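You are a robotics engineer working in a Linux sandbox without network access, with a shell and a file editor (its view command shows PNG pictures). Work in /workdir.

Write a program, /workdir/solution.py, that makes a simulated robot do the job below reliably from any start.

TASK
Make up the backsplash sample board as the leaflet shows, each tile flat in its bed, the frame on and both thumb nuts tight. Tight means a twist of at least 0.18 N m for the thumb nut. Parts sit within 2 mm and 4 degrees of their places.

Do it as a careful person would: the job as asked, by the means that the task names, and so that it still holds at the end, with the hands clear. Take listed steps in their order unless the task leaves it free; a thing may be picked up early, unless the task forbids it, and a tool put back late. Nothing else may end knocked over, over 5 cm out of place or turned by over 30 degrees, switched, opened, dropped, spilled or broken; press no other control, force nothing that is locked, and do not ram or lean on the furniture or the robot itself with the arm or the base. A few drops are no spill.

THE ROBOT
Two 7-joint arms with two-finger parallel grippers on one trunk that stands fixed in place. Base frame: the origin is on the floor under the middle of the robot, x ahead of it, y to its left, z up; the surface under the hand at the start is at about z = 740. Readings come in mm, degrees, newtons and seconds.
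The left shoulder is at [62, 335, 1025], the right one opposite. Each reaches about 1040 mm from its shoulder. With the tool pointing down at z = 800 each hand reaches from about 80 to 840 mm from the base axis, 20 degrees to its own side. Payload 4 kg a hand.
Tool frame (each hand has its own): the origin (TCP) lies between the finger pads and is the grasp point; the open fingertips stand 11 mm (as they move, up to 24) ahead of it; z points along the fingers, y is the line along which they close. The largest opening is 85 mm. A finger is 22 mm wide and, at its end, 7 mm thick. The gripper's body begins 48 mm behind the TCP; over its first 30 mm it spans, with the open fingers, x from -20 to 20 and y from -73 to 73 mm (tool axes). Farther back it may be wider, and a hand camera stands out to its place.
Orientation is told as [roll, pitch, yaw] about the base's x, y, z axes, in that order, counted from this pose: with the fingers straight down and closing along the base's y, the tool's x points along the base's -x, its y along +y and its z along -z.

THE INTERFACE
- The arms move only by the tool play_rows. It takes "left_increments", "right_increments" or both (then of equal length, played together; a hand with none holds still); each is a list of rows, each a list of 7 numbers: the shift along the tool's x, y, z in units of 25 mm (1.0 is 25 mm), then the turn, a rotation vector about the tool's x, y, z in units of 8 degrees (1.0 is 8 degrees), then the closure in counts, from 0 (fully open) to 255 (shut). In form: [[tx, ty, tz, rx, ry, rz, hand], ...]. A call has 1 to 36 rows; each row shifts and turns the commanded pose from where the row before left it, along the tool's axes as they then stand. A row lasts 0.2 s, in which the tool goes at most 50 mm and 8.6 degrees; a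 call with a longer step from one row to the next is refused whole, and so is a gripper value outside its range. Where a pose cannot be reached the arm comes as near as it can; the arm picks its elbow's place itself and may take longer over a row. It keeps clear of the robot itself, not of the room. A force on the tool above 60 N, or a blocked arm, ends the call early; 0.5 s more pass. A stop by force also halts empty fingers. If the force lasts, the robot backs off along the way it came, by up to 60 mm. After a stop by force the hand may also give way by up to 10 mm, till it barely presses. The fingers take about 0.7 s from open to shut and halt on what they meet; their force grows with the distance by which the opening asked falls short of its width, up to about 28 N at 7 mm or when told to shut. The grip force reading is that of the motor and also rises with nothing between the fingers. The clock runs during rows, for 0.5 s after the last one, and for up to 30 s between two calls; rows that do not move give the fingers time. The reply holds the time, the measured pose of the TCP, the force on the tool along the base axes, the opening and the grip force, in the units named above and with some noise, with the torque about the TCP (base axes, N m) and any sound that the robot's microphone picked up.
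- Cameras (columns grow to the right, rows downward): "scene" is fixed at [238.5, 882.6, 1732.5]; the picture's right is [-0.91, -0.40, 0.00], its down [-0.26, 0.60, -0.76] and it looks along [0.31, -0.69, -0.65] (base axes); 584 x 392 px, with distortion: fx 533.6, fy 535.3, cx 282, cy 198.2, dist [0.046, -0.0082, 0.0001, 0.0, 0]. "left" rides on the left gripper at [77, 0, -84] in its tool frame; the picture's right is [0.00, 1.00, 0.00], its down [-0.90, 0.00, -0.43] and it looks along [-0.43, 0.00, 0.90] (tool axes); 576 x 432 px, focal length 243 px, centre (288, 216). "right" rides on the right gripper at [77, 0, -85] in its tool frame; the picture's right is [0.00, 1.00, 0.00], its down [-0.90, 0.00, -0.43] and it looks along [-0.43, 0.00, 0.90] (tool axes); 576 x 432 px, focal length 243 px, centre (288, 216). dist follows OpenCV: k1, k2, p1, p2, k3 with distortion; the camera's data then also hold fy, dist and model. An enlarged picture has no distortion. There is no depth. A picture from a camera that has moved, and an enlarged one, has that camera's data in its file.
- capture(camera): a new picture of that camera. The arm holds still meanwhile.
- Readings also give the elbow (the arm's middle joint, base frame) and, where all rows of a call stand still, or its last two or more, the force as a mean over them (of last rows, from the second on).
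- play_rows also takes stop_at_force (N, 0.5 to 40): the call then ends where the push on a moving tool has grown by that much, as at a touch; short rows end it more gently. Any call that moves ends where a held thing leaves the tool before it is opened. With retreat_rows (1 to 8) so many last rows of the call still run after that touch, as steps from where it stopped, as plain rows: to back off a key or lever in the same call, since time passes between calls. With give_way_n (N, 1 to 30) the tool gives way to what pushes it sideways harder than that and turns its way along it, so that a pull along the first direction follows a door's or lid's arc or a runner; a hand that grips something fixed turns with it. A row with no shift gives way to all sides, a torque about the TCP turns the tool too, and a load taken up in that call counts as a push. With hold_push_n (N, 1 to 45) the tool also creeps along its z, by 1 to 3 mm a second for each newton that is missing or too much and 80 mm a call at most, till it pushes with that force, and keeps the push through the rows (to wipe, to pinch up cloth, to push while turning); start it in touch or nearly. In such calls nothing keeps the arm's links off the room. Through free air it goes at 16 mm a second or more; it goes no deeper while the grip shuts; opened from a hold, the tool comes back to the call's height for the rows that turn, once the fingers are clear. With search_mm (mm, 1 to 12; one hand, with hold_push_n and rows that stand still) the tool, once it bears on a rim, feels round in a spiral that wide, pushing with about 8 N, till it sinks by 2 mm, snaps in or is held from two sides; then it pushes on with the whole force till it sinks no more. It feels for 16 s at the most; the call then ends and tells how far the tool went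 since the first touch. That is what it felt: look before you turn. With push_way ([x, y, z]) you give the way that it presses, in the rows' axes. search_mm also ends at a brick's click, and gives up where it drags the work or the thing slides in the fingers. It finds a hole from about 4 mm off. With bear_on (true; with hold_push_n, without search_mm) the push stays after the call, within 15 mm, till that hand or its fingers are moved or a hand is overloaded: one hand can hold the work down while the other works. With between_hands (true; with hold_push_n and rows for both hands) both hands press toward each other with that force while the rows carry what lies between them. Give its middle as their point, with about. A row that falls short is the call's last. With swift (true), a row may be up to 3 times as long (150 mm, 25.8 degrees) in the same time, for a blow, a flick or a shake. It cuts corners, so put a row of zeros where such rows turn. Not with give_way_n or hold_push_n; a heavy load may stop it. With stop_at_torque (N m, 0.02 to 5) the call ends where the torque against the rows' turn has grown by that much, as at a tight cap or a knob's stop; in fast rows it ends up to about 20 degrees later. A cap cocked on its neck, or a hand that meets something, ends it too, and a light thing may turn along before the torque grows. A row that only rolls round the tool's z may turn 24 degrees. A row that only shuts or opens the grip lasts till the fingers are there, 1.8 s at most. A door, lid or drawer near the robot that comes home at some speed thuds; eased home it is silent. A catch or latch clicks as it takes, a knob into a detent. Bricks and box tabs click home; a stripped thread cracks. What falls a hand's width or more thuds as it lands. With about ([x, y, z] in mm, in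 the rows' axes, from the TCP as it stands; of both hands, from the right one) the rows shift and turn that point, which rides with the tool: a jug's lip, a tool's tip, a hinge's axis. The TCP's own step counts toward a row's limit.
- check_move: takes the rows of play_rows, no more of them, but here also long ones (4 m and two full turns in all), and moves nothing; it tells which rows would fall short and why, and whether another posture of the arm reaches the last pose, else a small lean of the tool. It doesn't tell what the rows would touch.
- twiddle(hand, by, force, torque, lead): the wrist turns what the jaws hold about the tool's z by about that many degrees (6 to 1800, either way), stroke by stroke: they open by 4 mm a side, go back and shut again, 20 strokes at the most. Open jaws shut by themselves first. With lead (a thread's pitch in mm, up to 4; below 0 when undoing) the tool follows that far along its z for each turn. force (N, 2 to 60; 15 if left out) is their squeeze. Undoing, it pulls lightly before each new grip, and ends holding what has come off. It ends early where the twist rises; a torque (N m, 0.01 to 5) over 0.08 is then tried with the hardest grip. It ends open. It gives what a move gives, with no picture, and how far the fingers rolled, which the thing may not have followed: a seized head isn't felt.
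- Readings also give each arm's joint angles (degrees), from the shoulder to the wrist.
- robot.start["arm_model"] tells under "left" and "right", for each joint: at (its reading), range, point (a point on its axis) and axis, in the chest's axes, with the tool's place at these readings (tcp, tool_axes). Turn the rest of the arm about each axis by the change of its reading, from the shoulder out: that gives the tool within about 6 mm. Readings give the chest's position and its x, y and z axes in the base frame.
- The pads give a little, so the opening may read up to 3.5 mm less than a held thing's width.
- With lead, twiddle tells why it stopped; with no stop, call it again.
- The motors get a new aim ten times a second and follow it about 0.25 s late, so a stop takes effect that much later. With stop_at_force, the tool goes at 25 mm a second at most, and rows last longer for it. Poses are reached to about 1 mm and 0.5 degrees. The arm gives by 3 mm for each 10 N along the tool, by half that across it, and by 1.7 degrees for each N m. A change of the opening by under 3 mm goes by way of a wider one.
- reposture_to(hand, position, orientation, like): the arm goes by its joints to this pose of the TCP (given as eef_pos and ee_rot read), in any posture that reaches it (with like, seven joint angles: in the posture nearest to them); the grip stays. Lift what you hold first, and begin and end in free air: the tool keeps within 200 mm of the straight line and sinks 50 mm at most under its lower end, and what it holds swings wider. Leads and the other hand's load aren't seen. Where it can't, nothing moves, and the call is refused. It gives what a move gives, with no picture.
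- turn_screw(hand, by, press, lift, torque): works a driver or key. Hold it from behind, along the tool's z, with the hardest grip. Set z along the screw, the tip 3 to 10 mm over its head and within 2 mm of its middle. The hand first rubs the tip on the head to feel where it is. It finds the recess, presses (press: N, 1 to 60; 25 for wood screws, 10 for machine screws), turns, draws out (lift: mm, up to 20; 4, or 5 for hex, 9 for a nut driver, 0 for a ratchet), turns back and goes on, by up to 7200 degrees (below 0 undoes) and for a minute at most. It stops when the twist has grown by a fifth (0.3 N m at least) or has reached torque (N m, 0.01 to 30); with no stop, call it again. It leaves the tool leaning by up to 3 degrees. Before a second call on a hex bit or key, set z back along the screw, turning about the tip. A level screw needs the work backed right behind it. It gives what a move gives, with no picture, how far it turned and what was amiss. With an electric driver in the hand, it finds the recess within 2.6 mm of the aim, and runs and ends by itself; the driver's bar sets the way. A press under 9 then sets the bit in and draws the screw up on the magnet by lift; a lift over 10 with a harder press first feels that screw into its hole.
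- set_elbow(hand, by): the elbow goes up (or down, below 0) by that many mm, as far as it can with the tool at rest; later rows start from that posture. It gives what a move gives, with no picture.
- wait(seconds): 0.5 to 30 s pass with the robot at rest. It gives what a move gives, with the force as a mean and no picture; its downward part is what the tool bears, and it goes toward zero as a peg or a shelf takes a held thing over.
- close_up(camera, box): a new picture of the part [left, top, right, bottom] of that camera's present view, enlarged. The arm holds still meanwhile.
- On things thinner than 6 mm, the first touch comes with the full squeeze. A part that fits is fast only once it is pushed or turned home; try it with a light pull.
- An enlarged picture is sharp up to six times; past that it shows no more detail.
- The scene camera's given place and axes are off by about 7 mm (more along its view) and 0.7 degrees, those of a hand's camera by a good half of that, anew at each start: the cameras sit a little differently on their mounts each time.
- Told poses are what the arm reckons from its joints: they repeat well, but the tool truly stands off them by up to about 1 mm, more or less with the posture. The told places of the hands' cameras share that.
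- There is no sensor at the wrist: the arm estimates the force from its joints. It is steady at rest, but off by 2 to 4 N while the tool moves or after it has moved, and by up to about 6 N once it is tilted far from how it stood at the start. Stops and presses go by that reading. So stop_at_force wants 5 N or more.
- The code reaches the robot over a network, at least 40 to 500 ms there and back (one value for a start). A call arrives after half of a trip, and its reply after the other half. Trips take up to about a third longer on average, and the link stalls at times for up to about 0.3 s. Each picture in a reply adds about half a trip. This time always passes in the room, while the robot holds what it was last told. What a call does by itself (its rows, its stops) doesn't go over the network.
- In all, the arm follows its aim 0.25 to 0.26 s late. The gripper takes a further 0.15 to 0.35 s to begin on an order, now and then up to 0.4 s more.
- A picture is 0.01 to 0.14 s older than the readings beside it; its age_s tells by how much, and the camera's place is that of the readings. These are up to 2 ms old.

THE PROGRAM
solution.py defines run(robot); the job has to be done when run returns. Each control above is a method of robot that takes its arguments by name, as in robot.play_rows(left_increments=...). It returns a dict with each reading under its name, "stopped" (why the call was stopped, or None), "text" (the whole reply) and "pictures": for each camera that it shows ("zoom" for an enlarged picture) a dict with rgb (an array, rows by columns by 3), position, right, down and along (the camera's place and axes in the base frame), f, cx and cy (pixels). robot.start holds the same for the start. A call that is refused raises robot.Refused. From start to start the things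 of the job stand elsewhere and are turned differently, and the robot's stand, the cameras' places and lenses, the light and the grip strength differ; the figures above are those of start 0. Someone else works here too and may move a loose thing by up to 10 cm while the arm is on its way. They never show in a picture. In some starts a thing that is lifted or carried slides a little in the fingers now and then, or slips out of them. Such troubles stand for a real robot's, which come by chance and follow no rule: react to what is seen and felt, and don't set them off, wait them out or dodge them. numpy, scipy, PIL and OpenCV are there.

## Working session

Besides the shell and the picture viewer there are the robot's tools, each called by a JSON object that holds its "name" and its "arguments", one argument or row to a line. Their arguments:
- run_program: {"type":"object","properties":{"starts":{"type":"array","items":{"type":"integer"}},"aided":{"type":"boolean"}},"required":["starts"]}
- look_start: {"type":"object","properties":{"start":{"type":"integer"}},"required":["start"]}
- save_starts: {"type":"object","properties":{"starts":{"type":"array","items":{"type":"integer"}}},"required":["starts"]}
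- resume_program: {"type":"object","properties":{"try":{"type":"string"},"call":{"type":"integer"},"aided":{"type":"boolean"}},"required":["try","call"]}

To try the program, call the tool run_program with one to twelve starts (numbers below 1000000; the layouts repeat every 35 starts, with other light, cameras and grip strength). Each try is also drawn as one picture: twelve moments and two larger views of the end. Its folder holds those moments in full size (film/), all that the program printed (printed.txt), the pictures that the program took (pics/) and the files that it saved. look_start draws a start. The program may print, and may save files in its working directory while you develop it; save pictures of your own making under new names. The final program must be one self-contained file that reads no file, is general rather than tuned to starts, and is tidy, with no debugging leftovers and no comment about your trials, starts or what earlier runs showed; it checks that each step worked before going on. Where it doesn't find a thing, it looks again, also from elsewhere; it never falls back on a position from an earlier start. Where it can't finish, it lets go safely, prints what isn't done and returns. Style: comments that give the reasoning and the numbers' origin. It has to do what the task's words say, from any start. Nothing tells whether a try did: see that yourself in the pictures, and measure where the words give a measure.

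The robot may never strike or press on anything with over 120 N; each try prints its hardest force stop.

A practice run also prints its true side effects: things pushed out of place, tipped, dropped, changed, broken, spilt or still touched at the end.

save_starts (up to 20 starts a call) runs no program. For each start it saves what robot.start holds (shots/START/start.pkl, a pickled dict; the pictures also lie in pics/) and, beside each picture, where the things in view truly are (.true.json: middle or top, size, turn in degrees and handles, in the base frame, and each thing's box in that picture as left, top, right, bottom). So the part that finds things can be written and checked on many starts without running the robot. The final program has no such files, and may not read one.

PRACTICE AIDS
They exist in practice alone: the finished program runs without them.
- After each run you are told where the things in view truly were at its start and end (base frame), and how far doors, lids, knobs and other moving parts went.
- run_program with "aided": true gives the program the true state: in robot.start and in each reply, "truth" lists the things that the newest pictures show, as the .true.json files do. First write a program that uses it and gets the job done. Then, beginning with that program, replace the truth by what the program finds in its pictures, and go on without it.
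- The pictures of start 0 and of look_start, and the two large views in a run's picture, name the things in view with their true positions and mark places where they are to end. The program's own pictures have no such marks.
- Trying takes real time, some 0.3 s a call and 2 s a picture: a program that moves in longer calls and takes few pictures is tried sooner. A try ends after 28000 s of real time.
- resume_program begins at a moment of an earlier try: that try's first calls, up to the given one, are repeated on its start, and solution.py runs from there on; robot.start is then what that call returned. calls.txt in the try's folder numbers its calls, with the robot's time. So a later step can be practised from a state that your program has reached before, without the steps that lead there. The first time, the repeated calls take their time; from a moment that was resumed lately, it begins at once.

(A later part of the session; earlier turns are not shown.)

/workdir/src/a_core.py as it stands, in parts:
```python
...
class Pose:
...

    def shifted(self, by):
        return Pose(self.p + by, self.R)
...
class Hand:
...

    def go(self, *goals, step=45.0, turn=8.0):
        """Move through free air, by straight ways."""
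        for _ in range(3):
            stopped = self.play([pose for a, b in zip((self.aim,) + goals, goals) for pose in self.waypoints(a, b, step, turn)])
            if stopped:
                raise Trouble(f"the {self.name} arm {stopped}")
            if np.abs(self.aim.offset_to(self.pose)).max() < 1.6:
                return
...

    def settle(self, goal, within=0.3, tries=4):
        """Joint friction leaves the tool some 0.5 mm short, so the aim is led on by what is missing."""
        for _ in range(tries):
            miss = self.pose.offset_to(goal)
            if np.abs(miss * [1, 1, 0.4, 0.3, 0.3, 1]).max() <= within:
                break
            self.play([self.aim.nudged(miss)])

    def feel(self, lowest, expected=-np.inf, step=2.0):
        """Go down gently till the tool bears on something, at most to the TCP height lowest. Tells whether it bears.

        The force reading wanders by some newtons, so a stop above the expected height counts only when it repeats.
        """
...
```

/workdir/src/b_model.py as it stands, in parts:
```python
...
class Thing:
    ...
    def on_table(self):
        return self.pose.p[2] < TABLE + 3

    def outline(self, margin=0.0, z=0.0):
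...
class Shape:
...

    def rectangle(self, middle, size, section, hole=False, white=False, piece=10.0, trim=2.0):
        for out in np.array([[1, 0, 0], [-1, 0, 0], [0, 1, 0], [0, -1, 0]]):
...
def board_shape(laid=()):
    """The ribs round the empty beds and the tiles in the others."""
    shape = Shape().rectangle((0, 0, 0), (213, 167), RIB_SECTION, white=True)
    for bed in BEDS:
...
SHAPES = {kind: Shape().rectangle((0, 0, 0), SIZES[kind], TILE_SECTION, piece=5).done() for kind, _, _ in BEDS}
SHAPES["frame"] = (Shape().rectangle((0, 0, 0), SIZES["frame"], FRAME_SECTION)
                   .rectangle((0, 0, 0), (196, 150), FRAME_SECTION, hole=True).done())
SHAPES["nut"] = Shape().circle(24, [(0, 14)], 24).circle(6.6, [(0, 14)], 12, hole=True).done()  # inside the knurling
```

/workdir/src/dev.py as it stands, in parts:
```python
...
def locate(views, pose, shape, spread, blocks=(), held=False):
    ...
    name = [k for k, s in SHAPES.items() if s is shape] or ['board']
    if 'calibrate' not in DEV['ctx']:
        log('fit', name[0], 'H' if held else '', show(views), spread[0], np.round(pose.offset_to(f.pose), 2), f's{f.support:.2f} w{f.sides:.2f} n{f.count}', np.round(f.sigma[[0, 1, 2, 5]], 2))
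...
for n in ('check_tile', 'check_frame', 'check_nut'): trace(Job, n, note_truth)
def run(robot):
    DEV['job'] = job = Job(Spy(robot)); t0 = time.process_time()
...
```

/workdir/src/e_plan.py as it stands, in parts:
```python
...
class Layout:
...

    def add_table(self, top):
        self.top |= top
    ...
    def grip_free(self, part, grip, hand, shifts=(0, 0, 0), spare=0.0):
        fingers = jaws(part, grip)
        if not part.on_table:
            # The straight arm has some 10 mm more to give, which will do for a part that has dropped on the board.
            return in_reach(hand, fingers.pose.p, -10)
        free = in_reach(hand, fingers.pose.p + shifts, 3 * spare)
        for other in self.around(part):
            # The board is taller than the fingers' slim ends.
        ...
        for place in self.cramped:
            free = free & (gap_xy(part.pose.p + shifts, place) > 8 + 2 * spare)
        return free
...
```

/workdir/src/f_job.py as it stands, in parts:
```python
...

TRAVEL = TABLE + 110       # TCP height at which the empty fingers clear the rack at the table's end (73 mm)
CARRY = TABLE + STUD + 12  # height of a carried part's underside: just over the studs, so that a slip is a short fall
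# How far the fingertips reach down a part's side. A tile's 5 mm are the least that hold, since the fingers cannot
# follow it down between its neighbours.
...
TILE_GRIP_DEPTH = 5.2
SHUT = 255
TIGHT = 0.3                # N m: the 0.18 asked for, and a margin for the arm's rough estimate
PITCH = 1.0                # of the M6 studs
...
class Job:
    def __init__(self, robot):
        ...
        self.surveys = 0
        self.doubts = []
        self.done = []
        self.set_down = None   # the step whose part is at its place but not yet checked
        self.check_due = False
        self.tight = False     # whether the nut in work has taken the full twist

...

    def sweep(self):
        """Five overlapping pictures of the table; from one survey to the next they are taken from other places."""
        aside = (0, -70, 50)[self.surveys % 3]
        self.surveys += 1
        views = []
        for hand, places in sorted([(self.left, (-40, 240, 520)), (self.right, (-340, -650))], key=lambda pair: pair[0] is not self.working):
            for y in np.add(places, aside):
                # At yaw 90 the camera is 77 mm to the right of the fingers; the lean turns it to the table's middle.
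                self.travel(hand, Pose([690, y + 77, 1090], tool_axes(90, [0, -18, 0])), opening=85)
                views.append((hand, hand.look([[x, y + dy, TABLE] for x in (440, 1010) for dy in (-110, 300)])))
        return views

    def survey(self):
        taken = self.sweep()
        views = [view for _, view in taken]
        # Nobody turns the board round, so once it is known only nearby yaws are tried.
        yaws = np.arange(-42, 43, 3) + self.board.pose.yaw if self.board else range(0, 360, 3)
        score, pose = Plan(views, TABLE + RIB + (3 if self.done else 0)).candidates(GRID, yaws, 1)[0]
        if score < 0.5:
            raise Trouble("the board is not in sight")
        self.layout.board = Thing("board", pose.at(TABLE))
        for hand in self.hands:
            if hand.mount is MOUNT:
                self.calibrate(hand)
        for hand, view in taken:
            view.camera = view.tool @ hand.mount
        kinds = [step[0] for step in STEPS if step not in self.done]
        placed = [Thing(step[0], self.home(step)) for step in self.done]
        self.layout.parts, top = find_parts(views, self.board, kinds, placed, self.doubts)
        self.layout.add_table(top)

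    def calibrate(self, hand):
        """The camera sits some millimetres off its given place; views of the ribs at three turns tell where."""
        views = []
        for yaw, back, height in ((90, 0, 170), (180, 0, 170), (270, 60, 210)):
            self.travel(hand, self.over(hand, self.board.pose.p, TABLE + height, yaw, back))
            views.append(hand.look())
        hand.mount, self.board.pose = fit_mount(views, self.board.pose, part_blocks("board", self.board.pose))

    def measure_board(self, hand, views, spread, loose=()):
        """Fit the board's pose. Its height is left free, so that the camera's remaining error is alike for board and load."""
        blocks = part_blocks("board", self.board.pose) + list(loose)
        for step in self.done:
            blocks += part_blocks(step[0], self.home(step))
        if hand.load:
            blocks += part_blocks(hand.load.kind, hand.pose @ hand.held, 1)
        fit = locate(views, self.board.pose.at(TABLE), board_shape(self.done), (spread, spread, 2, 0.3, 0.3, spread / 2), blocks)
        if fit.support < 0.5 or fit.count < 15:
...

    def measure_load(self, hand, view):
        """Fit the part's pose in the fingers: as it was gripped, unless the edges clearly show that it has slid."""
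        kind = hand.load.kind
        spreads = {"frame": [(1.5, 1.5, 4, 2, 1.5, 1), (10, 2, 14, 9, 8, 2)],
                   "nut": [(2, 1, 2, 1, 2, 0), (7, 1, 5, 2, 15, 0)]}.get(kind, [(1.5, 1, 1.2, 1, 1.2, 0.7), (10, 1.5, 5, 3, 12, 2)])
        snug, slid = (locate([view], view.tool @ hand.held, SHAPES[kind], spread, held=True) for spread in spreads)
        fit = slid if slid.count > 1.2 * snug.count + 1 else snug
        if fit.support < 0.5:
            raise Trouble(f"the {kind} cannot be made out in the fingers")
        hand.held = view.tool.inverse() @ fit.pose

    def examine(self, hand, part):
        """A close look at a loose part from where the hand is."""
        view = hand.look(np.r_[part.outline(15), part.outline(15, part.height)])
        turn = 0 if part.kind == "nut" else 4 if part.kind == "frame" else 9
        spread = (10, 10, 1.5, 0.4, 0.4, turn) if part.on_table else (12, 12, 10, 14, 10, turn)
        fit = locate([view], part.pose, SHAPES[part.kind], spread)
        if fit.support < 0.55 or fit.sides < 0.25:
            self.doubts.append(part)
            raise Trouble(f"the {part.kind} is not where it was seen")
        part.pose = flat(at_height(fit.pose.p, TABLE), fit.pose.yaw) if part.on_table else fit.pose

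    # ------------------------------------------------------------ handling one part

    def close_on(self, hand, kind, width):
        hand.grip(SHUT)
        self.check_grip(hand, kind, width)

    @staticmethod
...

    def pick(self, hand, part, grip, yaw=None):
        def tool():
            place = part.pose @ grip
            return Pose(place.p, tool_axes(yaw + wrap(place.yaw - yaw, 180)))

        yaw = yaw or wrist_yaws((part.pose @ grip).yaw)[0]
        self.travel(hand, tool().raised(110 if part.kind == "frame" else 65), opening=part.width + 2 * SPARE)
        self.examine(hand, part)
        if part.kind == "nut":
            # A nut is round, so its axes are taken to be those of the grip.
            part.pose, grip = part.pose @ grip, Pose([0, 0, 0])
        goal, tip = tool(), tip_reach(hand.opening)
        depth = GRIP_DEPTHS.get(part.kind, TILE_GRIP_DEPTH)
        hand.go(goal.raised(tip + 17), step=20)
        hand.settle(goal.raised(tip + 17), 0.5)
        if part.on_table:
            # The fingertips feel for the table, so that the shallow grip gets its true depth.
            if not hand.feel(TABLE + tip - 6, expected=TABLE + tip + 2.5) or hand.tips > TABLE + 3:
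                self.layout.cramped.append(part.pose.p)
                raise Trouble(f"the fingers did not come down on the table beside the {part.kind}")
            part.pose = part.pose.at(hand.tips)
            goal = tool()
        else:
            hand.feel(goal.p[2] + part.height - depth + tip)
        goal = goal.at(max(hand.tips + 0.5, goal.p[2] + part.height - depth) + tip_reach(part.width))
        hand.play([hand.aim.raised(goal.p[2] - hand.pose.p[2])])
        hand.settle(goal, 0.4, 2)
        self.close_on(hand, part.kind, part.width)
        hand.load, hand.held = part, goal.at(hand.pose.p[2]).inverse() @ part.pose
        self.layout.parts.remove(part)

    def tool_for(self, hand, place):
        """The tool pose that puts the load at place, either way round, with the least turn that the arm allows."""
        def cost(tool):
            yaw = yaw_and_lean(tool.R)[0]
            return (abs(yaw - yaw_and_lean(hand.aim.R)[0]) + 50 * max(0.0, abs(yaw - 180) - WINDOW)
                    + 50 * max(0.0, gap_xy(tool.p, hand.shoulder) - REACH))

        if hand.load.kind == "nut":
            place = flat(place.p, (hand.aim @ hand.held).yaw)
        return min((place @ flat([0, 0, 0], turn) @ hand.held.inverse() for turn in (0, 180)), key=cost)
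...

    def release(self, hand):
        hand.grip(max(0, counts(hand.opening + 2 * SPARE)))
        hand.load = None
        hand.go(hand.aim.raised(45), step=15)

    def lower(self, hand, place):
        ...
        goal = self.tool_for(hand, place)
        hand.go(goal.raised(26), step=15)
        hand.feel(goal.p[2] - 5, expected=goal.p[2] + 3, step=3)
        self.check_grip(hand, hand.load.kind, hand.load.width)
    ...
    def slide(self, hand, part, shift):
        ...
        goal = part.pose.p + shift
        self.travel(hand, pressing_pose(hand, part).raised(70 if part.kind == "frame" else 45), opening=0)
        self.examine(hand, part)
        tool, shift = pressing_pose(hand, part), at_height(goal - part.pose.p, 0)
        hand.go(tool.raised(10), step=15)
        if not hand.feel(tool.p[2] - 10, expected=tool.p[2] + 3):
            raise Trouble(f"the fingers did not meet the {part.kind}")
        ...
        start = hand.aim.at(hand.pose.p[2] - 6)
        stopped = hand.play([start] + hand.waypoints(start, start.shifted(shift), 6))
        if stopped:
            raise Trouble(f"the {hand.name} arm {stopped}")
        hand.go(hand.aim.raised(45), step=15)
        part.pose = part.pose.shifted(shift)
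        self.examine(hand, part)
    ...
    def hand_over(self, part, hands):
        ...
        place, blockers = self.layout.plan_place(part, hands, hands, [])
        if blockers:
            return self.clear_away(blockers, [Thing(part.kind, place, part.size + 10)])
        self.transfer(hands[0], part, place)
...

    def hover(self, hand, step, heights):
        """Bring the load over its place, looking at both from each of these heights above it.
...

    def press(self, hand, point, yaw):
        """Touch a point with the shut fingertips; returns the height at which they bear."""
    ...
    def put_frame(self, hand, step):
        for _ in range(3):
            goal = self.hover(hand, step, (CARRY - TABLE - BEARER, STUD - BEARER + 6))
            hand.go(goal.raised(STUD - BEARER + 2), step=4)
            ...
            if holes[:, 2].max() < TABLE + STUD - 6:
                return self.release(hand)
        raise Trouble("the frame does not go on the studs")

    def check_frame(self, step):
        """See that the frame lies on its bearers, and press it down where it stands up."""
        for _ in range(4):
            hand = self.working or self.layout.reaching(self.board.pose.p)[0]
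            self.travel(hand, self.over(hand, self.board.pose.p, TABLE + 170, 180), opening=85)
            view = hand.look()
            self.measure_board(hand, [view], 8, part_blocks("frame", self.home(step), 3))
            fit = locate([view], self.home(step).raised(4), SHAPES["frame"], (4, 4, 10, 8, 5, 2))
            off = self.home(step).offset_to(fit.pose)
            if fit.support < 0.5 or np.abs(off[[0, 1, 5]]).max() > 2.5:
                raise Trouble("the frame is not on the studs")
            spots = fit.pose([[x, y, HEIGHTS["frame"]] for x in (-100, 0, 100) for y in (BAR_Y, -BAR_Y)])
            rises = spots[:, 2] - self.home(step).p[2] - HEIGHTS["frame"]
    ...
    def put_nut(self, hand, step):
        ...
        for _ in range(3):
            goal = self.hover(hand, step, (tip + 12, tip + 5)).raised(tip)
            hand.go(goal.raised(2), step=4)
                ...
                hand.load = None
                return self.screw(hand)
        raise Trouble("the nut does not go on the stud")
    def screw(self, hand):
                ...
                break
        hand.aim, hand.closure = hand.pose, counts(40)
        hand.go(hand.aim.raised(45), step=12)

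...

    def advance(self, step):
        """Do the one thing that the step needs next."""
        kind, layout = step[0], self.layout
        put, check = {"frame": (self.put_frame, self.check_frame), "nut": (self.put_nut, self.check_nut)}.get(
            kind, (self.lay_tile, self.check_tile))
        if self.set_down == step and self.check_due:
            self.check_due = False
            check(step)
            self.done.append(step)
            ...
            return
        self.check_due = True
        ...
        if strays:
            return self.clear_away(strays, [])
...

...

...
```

```bash
cd /workdir && python3 - <<'EOF'
def sub(path, pairs):
    s=open(path).read()
    for a,b in pairs:
        if isinstance(a,tuple):
            i=s.index(a[0]); j=s.index(a[1],i) if a[1] else len(s); s=s[:i]+b+s[j:]
        else:
            assert s.count(a)==1,(a,s.count(a)); s=s.replace(a,b)
    open(path,'w').write(s)
open('ed.py','w').write('''def sub(path, pairs):
    s=open(path).read()
    for a,b in pairs:
        if isinstance(a,tuple):
            i=s.index(a[0]); j=s.index(a[1],i) if a[1] else len(s); s=s[:i]+b+s[j:]
        else:
            assert s.count(a)==1,(a,s.count(a)); s=s.replace(a,b)
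    open(path,'w').write(s)
''')
sub('src/a_core.py',[
(("    def settle(","    def feel("),'''    def settle(self, goal, within=0.3, tries=4):
        """Joint friction leaves the tool some 0.5 mm short, so the aim is led on by part of what is missing.

        A lean of some tenths of a degree is left alone: a wrist joint that breaks free throws the tool by a millimetre.
        """
        for attempt in range(tries):
            miss = self.pose.offset_to(goal) * [1, 1, 1, 0, 0, 1]
            if np.abs(miss * [1, 1, 0.4, 0, 0, 0.8]).max() <= within * (1 + 0.15 * attempt):
                break
            self.play([self.aim.nudged(0.65 * miss)])

'''),
("    def shifted(self, by):",'''    def turned(self, degrees):
        """Turned about its own z."""
        return Pose(self.p, self.R @ rot_z(degrees))

    def shifted(self, by):'''),
])
sub('src/b_model.py',[
('''        return self.pose.p[2] < TABLE + 3
''','''        return self.pose.p[2] < TABLE + 3 and self.pose.tilt < 3

    @property
    def top(self):
        return self.outline(0, self.height)[:, 2].max()
'''),
("    def rectangle(self, middle,",'''    def frame(self, z):
        return self.rectangle((0, 0, z), SIZES["frame"], FRAME_SECTION).rectangle((0, 0, z), (196, 150), FRAME_SECTION, hole=True)

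    def rectangle(self, middle,'''),
('''    """The ribs round the empty beds and the tiles in the others."""
''','''    """What shows of the board: the ribs round the empty beds and the tiles in the others, or the frame once it is on."""
    if FRAME_STEP in laid:
        return Shape().frame(BEARER).done()
'''),
(('SHAPES["frame"] = ','SHAPES["nut"]'),'SHAPES["frame"] = Shape().frame(0).done()\n'),
])
sub('src/d_survey.py',[
('''    def match(self, shape, yaws):
        """For each cell, how well the shape's top outline fits there, and at which yaw; the worst side weighs most."""''',
'''    def match(self, shape, yaws, spared):
        """For each cell, how well the shape's top outline fits there, and at which yaw.

        The worst side weighs most, except that so many sides are spared.
        """'''),
("sides.mean(0) * sides.min(0)","sides.mean(0) * (np.sort(sides, 0)[spared] if spared else sides.min(0))"),
("def candidates(self, shape, yaws, most, within=True):","def candidates(self, shape, yaws, most, within=True, spared=0):"),
("self.match(shape, yaws)\n","self.match(shape, yaws, spared)\n"),
("    def rated(self, kind, within):","    def rated(self, kind, within, spared=0):"),
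('''        things = [(score, Thing(kind, pose)) for score, pose in self.candidates(SHAPES[kind], yaws, 50, within) if score > 0.4]
        return [(score - self.unlikeness(thing), thing) for score, thing in things]''',
'''        things = [(score, Thing(kind, pose)) for score, pose in self.candidates(SHAPES[kind], yaws, 50, within, spared)]
        return [(score - self.unlikeness(thing), thing) for score, thing in things if score > 0.4]'''),
(("def find_parts(",None),'''def find_parts(views, board, kinds, known, within, doubts):
    """Parts of these kinds that lie on the table beside the known ones, and the table top.

    doubts are supposed parts that a close look did not bear out.
    """
    found = []
    plan = Plan(views, TABLE + THICK)
    # Parts lie on plain ground, which rules out the leaflet's pictures and the clutter beyond.
    within = within & (cv2.blur(plan.plain.astype(np.float32), (71, 71)) > 0.1) & ~footprint(board)
    for kind in sorted(set(kinds), key=lambda kind: (list(LOOKS).index(material(kind)), -SIZES[kind][0])):
        apart = [board] + [other for other in known if other.on_table or material(other.kind) == material(kind)]
        # The leaflet stands at the back and pictures the parts, so what lies far back counts for less.
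        rated = [(rating - doubt_of(thing, doubts) - 0.002 * max(0.0, thing.pose.p[0] - 900), thing)
                 for rating, thing in plan.rated(kind, within)]
        for rating, thing in sorted(rated, key=lambda pair: -pair[0]):
            # True parts rate 0.55 to 0.85, chance likenesses in the room mostly under 0.4.
            if (rating > 0.45 and kinds.count(kind) > sum(other.kind == kind for other in found)
                    and all(thing.gap(other) > -5 for other in found + apart if other.kind != "frame")):
                found.append(thing)
    return known + found, Plan(views, TABLE).table_top(known + found + [board])


def doubt_of(thing, doubts):
    return 0.1 * sum(doubt.kind == thing.kind and gap_xy(doubt.pose.p, thing.pose.p) < 6 for doubt in doubts)


def locate_leaning(views, thing, reach):
    """Fit a part that may lean on others. The search holds for small turns only, so it sets out from several leans."""
    most = 5 if thing.kind == "frame" else 12
    leans = [(0, 0), (1.5, 0), (-1.5, 0), (0, 1), (0, -1)]
    spread = (reach, reach, 8, most, 0.7 * most, 0 if thing.kind == "nut" else 0.6 * most)
    lift = Pose(UP * thing.height)
    starts = [(thing.pose @ lift).nudged([0, 0, 0, most * x, most * y, 0]) @ lift.inverse() for x, y in leans]
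    best = max((locate(views, start, SHAPES[thing.kind], spread) for start in starts), key=lambda fit: fit.merit)
    return max(best, locate(views, best.pose, SHAPES[thing.kind], np.multiply(spread, 0.4)), key=lambda fit: fit.merit)


def find_dropped(views, lost, others, doubts):
    """A part that fell near its last known pose, on whatever lay there; None if it does not show."""
    near = footprint(Thing("near", lost.pose.at(TABLE), (220, 220)))
    alike = [other for other in others if material(other.kind) == material(lost.kind)]
    guesses = []
    for height in (2, 12, 22, 32):
        plan = Plan(views[:1], TABLE + height + lost.height)
        # It may touch a part of its own colour, so one side need not show.
        rated = [(rating - doubt_of(thing, doubts), thing) for rating, thing in plan.rated(lost.kind, near, spared=1)
                 if not any(covers(other, thing) for other in alike)]
        guesses += [(plan.unlikeness(thing), thing) for _, thing in sorted(rated, key=lambda pair: -pair[0])[:2]]
    found = []
    for unlikeness, guess in guesses:
        fit = locate_leaning(views, guess, 12 if lost.kind == "frame" else 6)
        thing = Thing(lost.kind, fit.pose)
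        if thing.outline()[:, 2].min() > TABLE - 4 and not any(covers(other, thing) for other in alike):
            found.append((fit.support - unlikeness - doubt_of(thing, doubts), thing))
    rating, thing = max(found, key=lambda pair: pair[0], default=(0, None))
    return thing if rating > 0.4 else None


def covers(other, thing):
    """Whether a supposed part is no more than a piece of another one's face."""
    corners = np.abs(other.pose.inverse()(thing.outline()[:4]))
    return (corners < np.r_[other.size / 2 + 5, 9]).all()
'''),
])
sub('src/c_edges.py',[
('''        self.sigma = np.full(6, np.inf) if sigma is None else sigma
''','''        self.sigma = np.full(6, np.inf) if sigma is None else sigma

    @property
    def merit(self):
        """For comparing fits of one shape in the same pictures."""
        return self.count * np.sqrt(self.support)
'''),
])
sub('src/e_plan.py',[
('''        if not part.on_table:
            # The straight arm has some 10 mm more to give, which will do for a part that has dropped on the board.
            return in_reach(hand, fingers.pose.p, -10)
        free = in_reach(hand, fingers.pose.p + shifts, 3 * spare)
        for other in self.around(part):''','''        # The straight arm has some 10 mm more to give, which will do for a part that has dropped on others.
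        free = in_reach(hand, fingers.pose.p + shifts, 3 * spare if part.on_table else 3 * spare - 10)
        for other in self.around(part) if part.on_table else []:'''),
("(gap_xy(part.pose.p + shifts, place) > 8 + 2 * spare)","(gap_xy(fingers.pose.p + shifts, place) > 5 + 2 * spare)"),
('''    def add_table(self, top):''','''    def known_ground(self):
        """Where parts may be: anywhere at first, later within 100 mm of the table top seen so far."""
        return True if self.room is None else self.room > -100

    def add_table(self, top):'''),
])
sub('src/f_job.py',[
(("TRAVEL = ","# How far the fingertips"),'''TRAVEL = TABLE + 110  # TCP height at which the empty fingers clear the rack at the table's end (73 mm)
HEADROOM = 10.0       # between a carried part and what it passes over
'''),
("        self.doubts = []\n","        self.doubts = []\n        self.astray = []       # parts that have dropped or were not laid well, at their last known poses\n"),
(("    def sweep(self):","    def calibrate("),'''    def sweep(self):
        """Five overlapping pictures of the table; from one survey to the next they are taken from other places."""
        aside = (0, -70, 50)[self.surveys % 3]
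        rounds = [(self.left, (-40, 240, 520)), (self.right, (-340, -650))]
        views = []
        for hand, places in sorted(rounds, key=lambda pair: pair[0] is not self.working):
            for y in np.add(places, aside):
                # At yaw 90 the camera is 77 mm to the right of the fingers; the lean turns it to the table's middle.
                self.travel(hand, Pose([675, y + 77, 1090], tool_axes(90, [0, -18, 0])), opening=85)
                views.append((hand, hand.look([[x, y + dy, TABLE] for x in (440, 1010) for dy in (-110, 300)])))
        return views

    def seek(self, lost, others):
        """Look closely, from two sides, for a part that has dropped."""
        hand = self.layout.reaching(lost.pose.p)[0]
        views = []
        for yaw in np.array([180, 250 if self.surveys % 2 else 110]):
            # The camera comes to stand nearly over the spot.
            self.travel(hand, self.over(hand, lost.pose.p + 50 * heading(yaw), TABLE + 190, yaw), opening=85)
            views.append(hand.look(Thing("near", lost.pose.at(TABLE), lost.size + 160).outline()))
        return find_dropped(views, lost, others, self.doubts)

    def survey(self):
        """Find the board and the loose parts afresh."""
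        layout = self.layout
        if not self.surveys:
            for hand in self.hands:
                self.park(hand)
        known = []
        for lost in self.astray:
            others = [part for part in layout.parts if part not in self.astray] + known
            found = self.seek(lost, others + [Thing(step[0], self.home(step)) for step in self.done])
            if found:
                lost.pose = found.pose
                known.append(lost)
        taken = self.sweep()
        self.surveys += 1
        views = [view for _, view in taken]
        # Nobody turns the board round, so once it is known only nearby yaws are tried.
        yaws = np.arange(-42, 43, 3) + self.board.pose.yaw if self.board else range(0, 360, 3)
        shape = board_shape(self.done)
        score, pose = Plan(views, TABLE + shape.points[shape.on_top, 2].mean()).candidates(shape, yaws, 1)[0]
        if score < 0.5:
            raise Trouble("the board is not in sight")
        layout.board = Thing("board", pose.at(TABLE))
        for hand in self.hands:
            if hand.mount is MOUNT:
                self.calibrate(hand)
        for hand, view in taken:
            view.camera = view.tool @ hand.mount
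        kinds = [step[0] for step in self.ahead]
        for part in known:
            kinds.remove(part.kind)
        layout.parts, top = find_parts(views, self.board, kinds, known, layout.known_ground(), self.doubts)
        layout.add_table(top)

'''),
('''        for step in self.done:
            blocks += part_blocks(step[0], self.home(step))
''','''        for step in self.done:
            blocks += part_blocks(step[0], self.home(step)) if step != FRAME_STEP else []
        for part in self.layout.parts:
            blocks += [] if part.on_table else part_blocks(part.kind, part.pose, 2)
'''),
(("    def measure_load(","    # ------------------------------------------------------------ handling"),'''    def measure_load(self, hand, view):
        """Fit the part's pose in the fingers: as it was gripped, unless the edges clearly show that it has slid."""
        kind = hand.load.kind
        fits = [locate([view], view.tool @ hand.held, SHAPES[kind], spread, held=True) for spread in IN_HAND[material(kind)]]
        fit = max(zip(fits, (1.0, 0.9, 0.8)), key=lambda pair: pair[0].merit * pair[1])[0]
        if fit.support < 0.4:
            raise Trouble(f"the {kind} cannot be made out in the fingers")
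        hand.held = view.tool.inverse() @ fit.pose

    def examine(self, hand, part):
        """A close look at a loose part from where the hand is: at first as lying flat on the table, then as leaning."""
        view = hand.look(np.r_[part.outline(15), part.outline(15, part.height)])
        turn = {"nut": 0, "frame": 4}.get(part.kind, 9)
        fit = locate([view], flat(at_height(part.pose.p, TABLE), part.pose.yaw), SHAPES[part.kind], (10, 10, 2, 0.4, 0.4, turn))
        pose = flat(at_height(fit.pose.p, TABLE), fit.pose.yaw)
        if fit.support < 0.75 or not part.on_table:
            leaning = locate_leaning([view], part, 8)
            if leaning.merit > 1.2 * fit.merit and not Thing(part.kind, leaning.pose).on_table:
                fit, pose = leaning, leaning.pose
        if fit.support < 0.55:
            self.doubts.append(Thing(part.kind, part.pose))
            raise Trouble(f"the {part.kind} is not where it was seen")
        part.pose = pose

'''),
(("    def pick(","    def release("),'''    def pick(self, hand, part, grip, yaw=None):
        """Grip a part, square to its face; yaw tells which way round the wrist is to be."""
        def tool():
            place = part.pose @ grip
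            return Pose(place.p, place.turned(180 * (abs(wrap(place.yaw - yaw)) > 90)).R @ TOOL_DOWN)

        yaw = yaw or wrist_yaws((part.pose @ grip).yaw)[0]
        above = Pose(tool().p + UP * (110 if part.kind == "frame" else 65), tool_axes(yaw))
        self.travel(hand, above, opening=part.width + 2 * SPARE)
        self.examine(hand, part)
        if part.kind == "nut":
            # A nut is round, so its axes are taken to be those of the grip.
            part.pose, grip = part.pose @ grip, Pose([0, 0, 0])
        goal, tip = tool(), tip_reach(hand.opening)
        rest = part.height - GRIP_DEPTHS.get(part.kind, TILE_GRIP_DEPTH)
        final = goal.nudged([0, 0, -rest - tip_reach(part.width), 0, 0, 0])
        hand.go(final.raised(13), step=20)
        hand.settle(final.raised(13), 0.5)
        if part.on_table:
            # The fingertips feel for the table, so that the shallow grip gets its true depth.
            clear = hand.feel(TABLE + tip - 6, expected=TABLE + tip + 2.5) and hand.tips < TABLE + 3
            part.pose = part.pose.at(hand.tips if clear else TABLE)
            final = final.raised(part.pose.p[2] - TABLE)
        else:
            # A millimetre more makes up for the height being known by sight alone.
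            clear = not hand.feel(final.p[2] - 1) or hand.pose.p[2] < final.p[2] + 2.5
            final = final.at(hand.pose.p[2] + 0.3)
        if not clear:
            self.layout.cramped.append(goal.p)
            raise Trouble(f"the fingers did not come down beside the {part.kind}")
        hand.play([hand.aim.raised(final.p[2] - hand.pose.p[2])])
        hand.settle(final, 0.4, 2)
        self.close_on(hand, part.kind, part.width)
        hand.load, hand.held = part, final.at(hand.pose.p[2]).inverse() @ part.pose
        self.layout.parts.remove(part)
        self.astray = [lost for lost in self.astray if lost.kind != part.kind or gap_xy(lost.pose.p, part.pose.p) > 100]

    def tool_for(self, hand, place):
        """The tool pose that puts the load at place, either way round, with the least turn that the arm allows."""
        def cost(tool):
            yaw = yaw_and_lean(tool.R)[0]
            return (abs(yaw - yaw_and_lean(hand.aim.R)[0]) + 50 * max(0.0, abs(yaw - 180) - WINDOW)
                    + 50 * max(0.0, gap_xy(tool.p, hand.shoulder) - REACH))

        if hand.load.kind == "nut":
            place = flat(place.p, (hand.aim @ hand.held).yaw)
        return min((place.turned(turn) @ hand.held.inverse() for turn in (0, 180)), key=cost)

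    def ground_under(self, load):
        """The height of what lies under a carried part or close to it; on the table that may be a nut."""
        deck = home_of(STEPS[-1]).p[2] if FRAME_STEP in self.done else BEARER
        obstacles = [(self.board, TABLE + deck)] + [(part, part.top) for part in self.layout.parts]
        for step in STEPS[-2:]:
            obstacles.append((Thing("stud", self.home(step), SIZES["nut"] if step in self.done else (6, 6)), TABLE + STUD + 2))
        reach = Thing("reach", load.pose, load.size + [0, 2 * FINGER_THICK])
        return max([TABLE + HEIGHTS["nut"]] + [top for thing, top in obstacles if reach.gap(thing) < 15])

    def carry(self, hand, place):
        """Bring the load over place, no higher than what it passes asks: if it slips, it has a short fall."""
        kind = hand.load.kind
        start, goal = hand.aim, self.tool_for(hand, place)
        # The frame swings wide as it turns, so it first comes away from the leaflet.
        stops = [start, start.shifted([min(0.0, goal.p[0] - start.p[0]), 0, 0]), goal] if kind == "frame" else [start, goal]
        way = [start] + [pose for a, b in zip(stops, stops[1:]) for pose in hand.waypoints(a, b, 20, 5 if kind == "frame" else 7)]
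        loads = [Thing(kind, pose @ hand.held) for pose in way]
        lifts = [self.ground_under(load) + HEADROOM - load.outline()[:, 2].min() for load in loads]
        # Heights are reached a row early and left a row late, at 8 mm a row.
        rows, heights = np.arange(len(way)), np.array([pose.p[2] for pose in way]) + lifts
        way = [pose.at((heights - 8 * np.maximum(np.abs(rows - row) - 1, 0)).max()) for row, pose in enumerate(way)]
        way[0] = way[0].at(max(way[0].p[2], start.p[2] + 5))
        hand.go(way[0], step=10)
        self.check_grip(hand, kind, hand.load.width)
        hand.follow(way[1:])
        self.check_grip(hand, kind, hand.load.width)

'''),
("        hand.go(goal.raised(26), step=15)\n",""),
("self.travel(hand, pressing_pose(hand, part).raised(70 if part.kind == \"frame\" else 45), opening=0)\n",
 "back = [0, 0, -100 if part.kind == \"frame\" else -60, 0, 0, 0]\n        self.travel(hand, pressing_pose(hand, part).nudged(back), opening=85)\n"),
("        hand.go(tool.raised(10), step=15)\n        if not hand.feel(tool.p[2] - 10","        hand.grip(SHUT)\n        hand.go(tool.raised(10), step=15)\n        if not hand.feel(tool.p[2] - 10"),
('''        stopped = hand.play([start] + hand.waypoints(start, start.shifted(shift), 6))
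        if stopped:
            raise Trouble(f"the {hand.name} arm {stopped}")
        hand.go(hand.aim.raised(45), step=15)
''','''        hand.follow([start] + hand.waypoints(start, start.shifted(shift), 6))
        hand.go(tool.shifted(shift).raised(15), step=15)
        hand.closure = 0
        hand.go(tool.shifted(shift).nudged(back), step=15)
'''),
(("    def hover(","    def press("),'''    def hover(self, hand, step, height):
        """Hold the load at this height over its place and look at both. Returns the tool pose that puts it home.

        Load and board are measured from the same camera pose, so that errors of the arm and the camera cancel.
        """
        self.carry(hand, self.home(step))
        for _ in range(3):
            hand.go(self.tool_for(hand, self.home(step).raised(height)), step=10)
            load = Thing(hand.load.kind, hand.pose @ hand.held)
            views = [hand.look()] + ([hand.look(load.outline(14, load.height))] if load.kind != "frame" else [])
            self.measure_load(hand, views[-1])
            self.measure_board(hand, views, 8)
            # If much is left to correct, the correction is checked by another look.
            if np.abs(hand.aim.offset_to(self.tool_for(hand, self.home(step).raised(height)))).max() < 2:
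                break
        return self.tool_for(hand, self.home(step))

    def lay_tile(self, hand, step):
        goal = self.hover(hand, step, THICK + 7)
        # The joints are too narrow for a finger: the tips stay just above the neighbours and the tile drops home.
        tips = min(goal([x, 0, tip_reach(hand.opening)])[2] for x in (-FINGER_WIDTH / 2, FINGER_WIDTH / 2))
        goal = goal.raised(max(0.0, self.home(step).p[2] + THICK + 0.5 - tips))
        hand.go(goal, step=3)
        hand.settle(goal, 0.15, 10)
        self.release(hand)

'''),
("self.hover(hand, step, (CARRY - TABLE - BEARER, STUD - BEARER + 6))","self.hover(hand, step, STUD - BEARER + 8)"),
("self.hover(hand, step, (tip + 12, tip + 5))","self.hover(hand, step, tip + 7)"),
(("    def check_frame(","            spots = fit.pose("),'''    def check_frame(self, step):
        """See that the frame lies on its bearers, and press it down where it stands up."""
        for _ in range(4):
            hand = self.working or self.layout.reaching(self.board.pose.p)[0]
            self.travel(hand, self.over(hand, self.board.pose.p, TABLE + 170, 180), opening=85)
            fit = locate([hand.look()], self.home(step).raised(4), SHAPES["frame"], (8, 8, 10, 8, 5, 3))
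            # Off the studs it would either stand on them or lie at least 15 mm to the side.
            if fit.support < 0.6 or np.abs(self.home(step).offset_to(fit.pose)[[0, 1, 5]]).max() > 4:
                raise Trouble("the frame is not on the studs")
'''),
(("    def advance(","        if blockers:\n            return self.clear_away(blockers, swept"),'''    def advance(self, step):
        """Do the one thing that the step needs next."""
        kind, layout = step[0], self.layout
        put, check = {"frame": (self.put_frame, self.check_frame),
                      "nut": (self.put_nut, self.check_nut)}.get(kind, (self.lay_tile, self.check_tile))
        if self.set_down:
            # Until the check has passed, the part counts as astray.
            part, self.set_down = self.set_down, None
            self.astray = [lost for lost in self.astray if lost is not part] + [part]
            layout.parts = [other for other in layout.parts if other is not part]
            check(step)
            self.astray.remove(part)
            return self.done.append(step)
        strays = [part for part in layout.parts if not part.on_table and part.kind != kind]
        if strays:
            return self.clear_away(strays, [])
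        # The studs need not be within reach until the frame is on and the table has emptied.
        shift, blockers = layout.plan_board([ahead for ahead in self.ahead if (ahead[0] == "nut") == (kind == "nut")])
'''),
(("        self.pick(hand, part, *grip)","def run(robot)"),'''        self.pick(hand, part, *grip)
        put(hand, step)
        part.pose = self.home(step)
        self.set_down = part

    def let_go(self):
        """Put what is held back where it came from, or note where it fell, and lift the hand off the work."""
        hand = self.working
        if hand is None:
            return
        hand.aim, part = hand.pose, hand.load
        if part:
            with suppress(*self.failures):
                self.check_grip(hand, part.kind, part.width)
                try:
                    self.lower(hand, part.pose)
                except self.failures:
                    self.check_grip(hand, part.kind, part.width)
                    hand.feel(TABLE + tip_reach(hand.opening))
            part.pose = hand.pose @ hand.held
            self.astray.append(part)
        self.release(hand)

    def recover(self):
        """Let go and look again. A part that has fallen almost home is checked there, and not picked up again."""
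        self.let_go()
        self.survey()
        step = self.ahead[0]
        for part in self.layout.parts:
            off = self.home(step).offset_to(part.pose)
            if part.kind == step[0] and self.rechecks.count(step) < 2 and np.linalg.norm(off[:2]) < 3 and off[2] < 12:
                self.rechecks.append(step)
                self.set_down = part

    def run(self):
        troubles, unsure = 0, True
        for _ in range(MOST_ACTIONS):
            if not self.ahead or troubles >= MOST_TROUBLES:
                break
            try:
                if unsure:
                    self.recover()
                    unsure = False
                self.advance(self.ahead[0])
            except self.failures as trouble:
                print(f"Working on the {name_of(self.ahead[0])}: {trouble}. Looking again.")
                troubles, unsure = troubles + 1, True
        with suppress(*self.failures):
            self.let_go()
        with suppress(*self.failures):
            self.park(self.working or self.left)
        if self.ahead:
            print("Not done: " + "; ".join(name_of(step) for step in self.ahead))
        else:
            print("The board is made up: ten tiles, the frame, both nuts tight.")


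'''),
('''        self.set_down = None   # the step whose part is at its place but not yet checked
        self.check_due = False
''','''        self.set_down = None   # the part that is at its place but not yet checked
        self.rechecks = []     # steps whose part was found almost home after a mishap
'''),
("SHUT = 255\n",'''# How far a part may be from where it was gripped (x, y, z and turns about them): if all is well, and if it has slid.
IN_HAND = {"frame": [(1.5, 1.5, 4, 2, 1.5, 1), (4, 2, 8, 5, 4, 1.5), (10, 2, 14, 9, 8, 2)],
           "nut": [(2, 1, 2, 1, 2, 0), (4, 1, 3, 2, 7, 0), (7, 1, 5, 2, 15, 0)],
           "tile": [(1.5, 1, 2.2, 1, 1.2, 0.7), (4, 1, 3, 1.5, 5, 1), (10, 1.5, 5, 3, 12, 2)]}
SHUT = 255
'''),
("fits = [locate([view], view.tool @ hand.held, SHAPES[kind], spread, held=True) for spread in IN_HAND[material(kind)]]",
 "fits = [locate([view], view.tool @ hand.held, SHAPES[kind], spread, held=True)\n                for spread in IN_HAND.get(kind, IN_HAND[\"tile\"])]"),
("                hand.load = None\n                return self.screw(hand)","                return self.screw(hand)"),
("        hand.aim, hand.closure = hand.pose, counts(40)\n","        hand.aim, hand.closure, hand.load = hand.pose, counts(40), None\n"),
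])
sub('src/a_core.py',[
('''    def go(self, *goals''','''    def follow(self, poses):
        stopped = self.play(poses)
        if stopped:
            raise Trouble(f"the {self.name} arm {stopped}")

    def go(self, *goals'''),
('''            stopped = self.play([pose for a, b in zip((self.aim,) + goals, goals) for pose in self.waypoints(a, b, step, turn)])
            if stopped:
                raise Trouble(f"the {self.name} arm {stopped}")
''','''            self.follow([pose for a, b in zip((self.aim,) + goals, goals) for pose in self.waypoints(a, b, step, turn)])
'''),
])
EOF
sed -i 's/^trace(Hand, .settle.*/trace(Hand, "settle", lambda r, h, goal, *a: a and a[0] < .3 and log("settled", np.round(goal.offset_to(h.pose), 2)))\ntrace(Job, "seek", lambda r, j, lost, *a: log("seek", show(lost), "->", r and P(r.pose), [(t["centre"], t["yaw"], t["tilt"]) for t in DEV["truth"] or [] if gap_xy(t["centre"], lost.pose.p) < 90 and t["size"][0] == lost.size[0]]))/' src/dev.py
sed -i "s/if 'calibrate' not in DEV\['ctx'\]:/if not {'calibrate', 'seek', 'lean'} \& set(DEV['ctx']):/" src/dev.py
cat >> src/dev.py <<'EOF'
_lean = locate_leaning
def locate_leaning(views, thing, reach):
    DEV['ctx'].append('lean'); f = _lean(views, thing, reach); DEV['ctx'].pop()
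    log('lean', show(views), show(thing), P(f.pose), f's{f.support:.2f} n{f.count}'); return f
EOF
sed -i 's/s.set_down=None;s.check_due=False/s.set_down=None;s.astray=[]/; s/and m.set_down!=ahead\[0\]/and not m.set_down/' t9.py
./build.sh; python3 t9.py 0 | grep -cE "TROUBLE|LOOP"; sed -n '/def pull_board/,/def hover/p' src/f_job.py | tail -25
```

```text
0
        hand, grip = min(((hand, grip) for hand in self.hands for grip in grips), key=cost)
        if cost((hand, grip)) > 500:
            raise Trouble("the board cannot be reached")

        def tool():
            place = self.board.pose @ grip
            return Pose(at_height(place.p, TABLE + tips + tip_reach(width)), tool_axes(wrist_yaws(place.yaw)[0]))

        self.travel(hand, tool().at(TRAVEL), opening=width + 2 * SPARE + 2)
        self.measure_board(hand, [hand.look()], 10)
        goal = tool()
        hand.go(goal.raised(12), step=15)
        if hand.feel(goal.p[2]):
            hand.go(hand.aim.raised(0.8))
        self.close_on(hand, "board", width)
        stopped = hand.play(hand.waypoints(hand.aim, hand.aim.shifted(shift), 5))
        hand.aim = hand.pose
        self.release(hand)
        if stopped:
            raise Trouble(f"the {hand.name} arm {stopped}")
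        self.survey()

    # ------------------------------------------------------------ the leaflet's steps

    def hover(self, hand, step, height):
```

```bash
cd /workdir && python3 - <<'EOF'
from ed import sub
sub('src/f_job.py',[
(("        known = []\n        for lost in self.astray:","        taken = self.sweep()"),'''        known, kinds = [], [step[0] for step in self.ahead]
        for lost in self.astray:
            others = [part for part in layout.parts if part not in self.astray] + known
            found = lost.kind in kinds and self.seek(lost, others + [Thing(step[0], self.home(step)) for step in self.done])
            if found:
                lost.pose = found.pose
                known.append(lost)
                kinds.remove(lost.kind)
        self.astray = [lost for lost in self.astray if not (lost in known and lost.on_table)]
'''),
('''        kinds = [step[0] for step in self.ahead]
        for part in known:
            kinds.remove(part.kind)
''',''),
("    def lay_tile(self, hand, step):",'''    def leave(self, hand, step):
        """From here on the load is no longer carried, but waits at its place to be checked."""
        self.set_down, hand.load = hand.load, None
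        self.set_down.pose = self.home(step)

    def lay_tile(self, hand, step):'''),
("        hand.settle(goal, 0.15, 10)\n","        hand.settle(goal, 0.15, 10)\n        self.leave(hand, step)\n"),
("                return self.release(hand)\n        raise Trouble(\"the frame does not go on","                self.leave(hand, step)\n                return self.release(hand)\n        raise Trouble(\"the frame does not go on"),
("                return self.screw(hand)","                self.leave(hand, step)\n                return self.screw(hand)"),
("hand.aim, hand.closure, hand.load = hand.pose, counts(40), None","hand.aim, hand.closure = hand.pose, counts(40)"),
(("        if self.set_down:\n","        strays = "),'''        if self.set_down:
            check(step)
            self.done.append(step)
            self.astray = [lost for lost in self.astray if lost is not self.set_down]
            kinds = [ahead[0] for ahead in self.ahead]
            layout.parts = [part for part in layout.parts if part is not self.set_down and part.kind in kinds]
            self.set_down = None
            return
'''),
('''        put(hand, step)
        part.pose = self.home(step)
        self.set_down = part
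''','''        put(hand, step)
'''),
(("        self.let_go()\n        self.survey()","    def run("),'''        if self.set_down and self.set_down not in self.astray:
            self.astray.append(self.set_down)
        self.set_down = None
        self.let_go()
        self.survey()
        step = self.ahead[0]
        for part in (part for part in self.layout.parts if part.kind == step[0] and self.rechecks.count(step) < 2):
            home = self.home(step)
            askew = part.kind != "nut" and abs(wrap(part.pose.yaw - home.yaw, 180)) > 6
            if gap_xy(part.pose.p, home.p) < 4 and not askew:
                self.rechecks.append(step)
                self.set_down = part

'''),
])
s=open('t9.py').read()
s=s.replace("lay_tile=put_frame=put_nut=lambda s,h,st:None","lay_tile=put_frame=put_nut=lambda s,h,st:setattr(s,'set_down',Thing(st[0],s.home(st)))")
open('t9.py','w').write(s)
s=open('src/dev.py').read()
s=s.replace("def run(robot):",'''import random
INJECT = 0
_carry, _follow = Job.carry, Hand.follow
def carry(j, h, place):
    DEV['inject'] = random.random() < INJECT and 'let_go' not in DEV['ctx']; DEV['carrying'] = 1
    try: _carry(j, h, place)
    finally: DEV['inject'] = False
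def follow(h, poses):
    if DEV.get('inject') and len(poses) > 8:
        DEV['inject'] = False; k = random.randrange(1, len(poses) - 3); way = [h.aim] + poses[:k + 3][-36:]
        rows = [np.r_[q[:3] / 25, q[3:] / 8].tolist() + [255] for q in (a.offset_to(b) for a, b in zip(way, way[1:]))]
        for r in rows[-4:]: r[6] = counts(h.opening + 6)
        h.reading = h.robot.play_rows(**{h.name + '_increments': rows}); h.aim = way[-1]; h.grip(255)
        log('INJECT drop', h.load.kind, P(h.pose @ h.held)); raise Trouble('injected drop')
    _follow(h, poses)
Job.carry, Hand.follow = carry, follow
def run(robot):''')
open('src/dev.py','w').write(s)
EOF
echo "MOST_TROUBLES = 6" > /tmp/x.py; ./build.sh /tmp/x.py; python3 t9.py 0 | grep -cE "TROUBLE|LOOP"
```

```text
0
```

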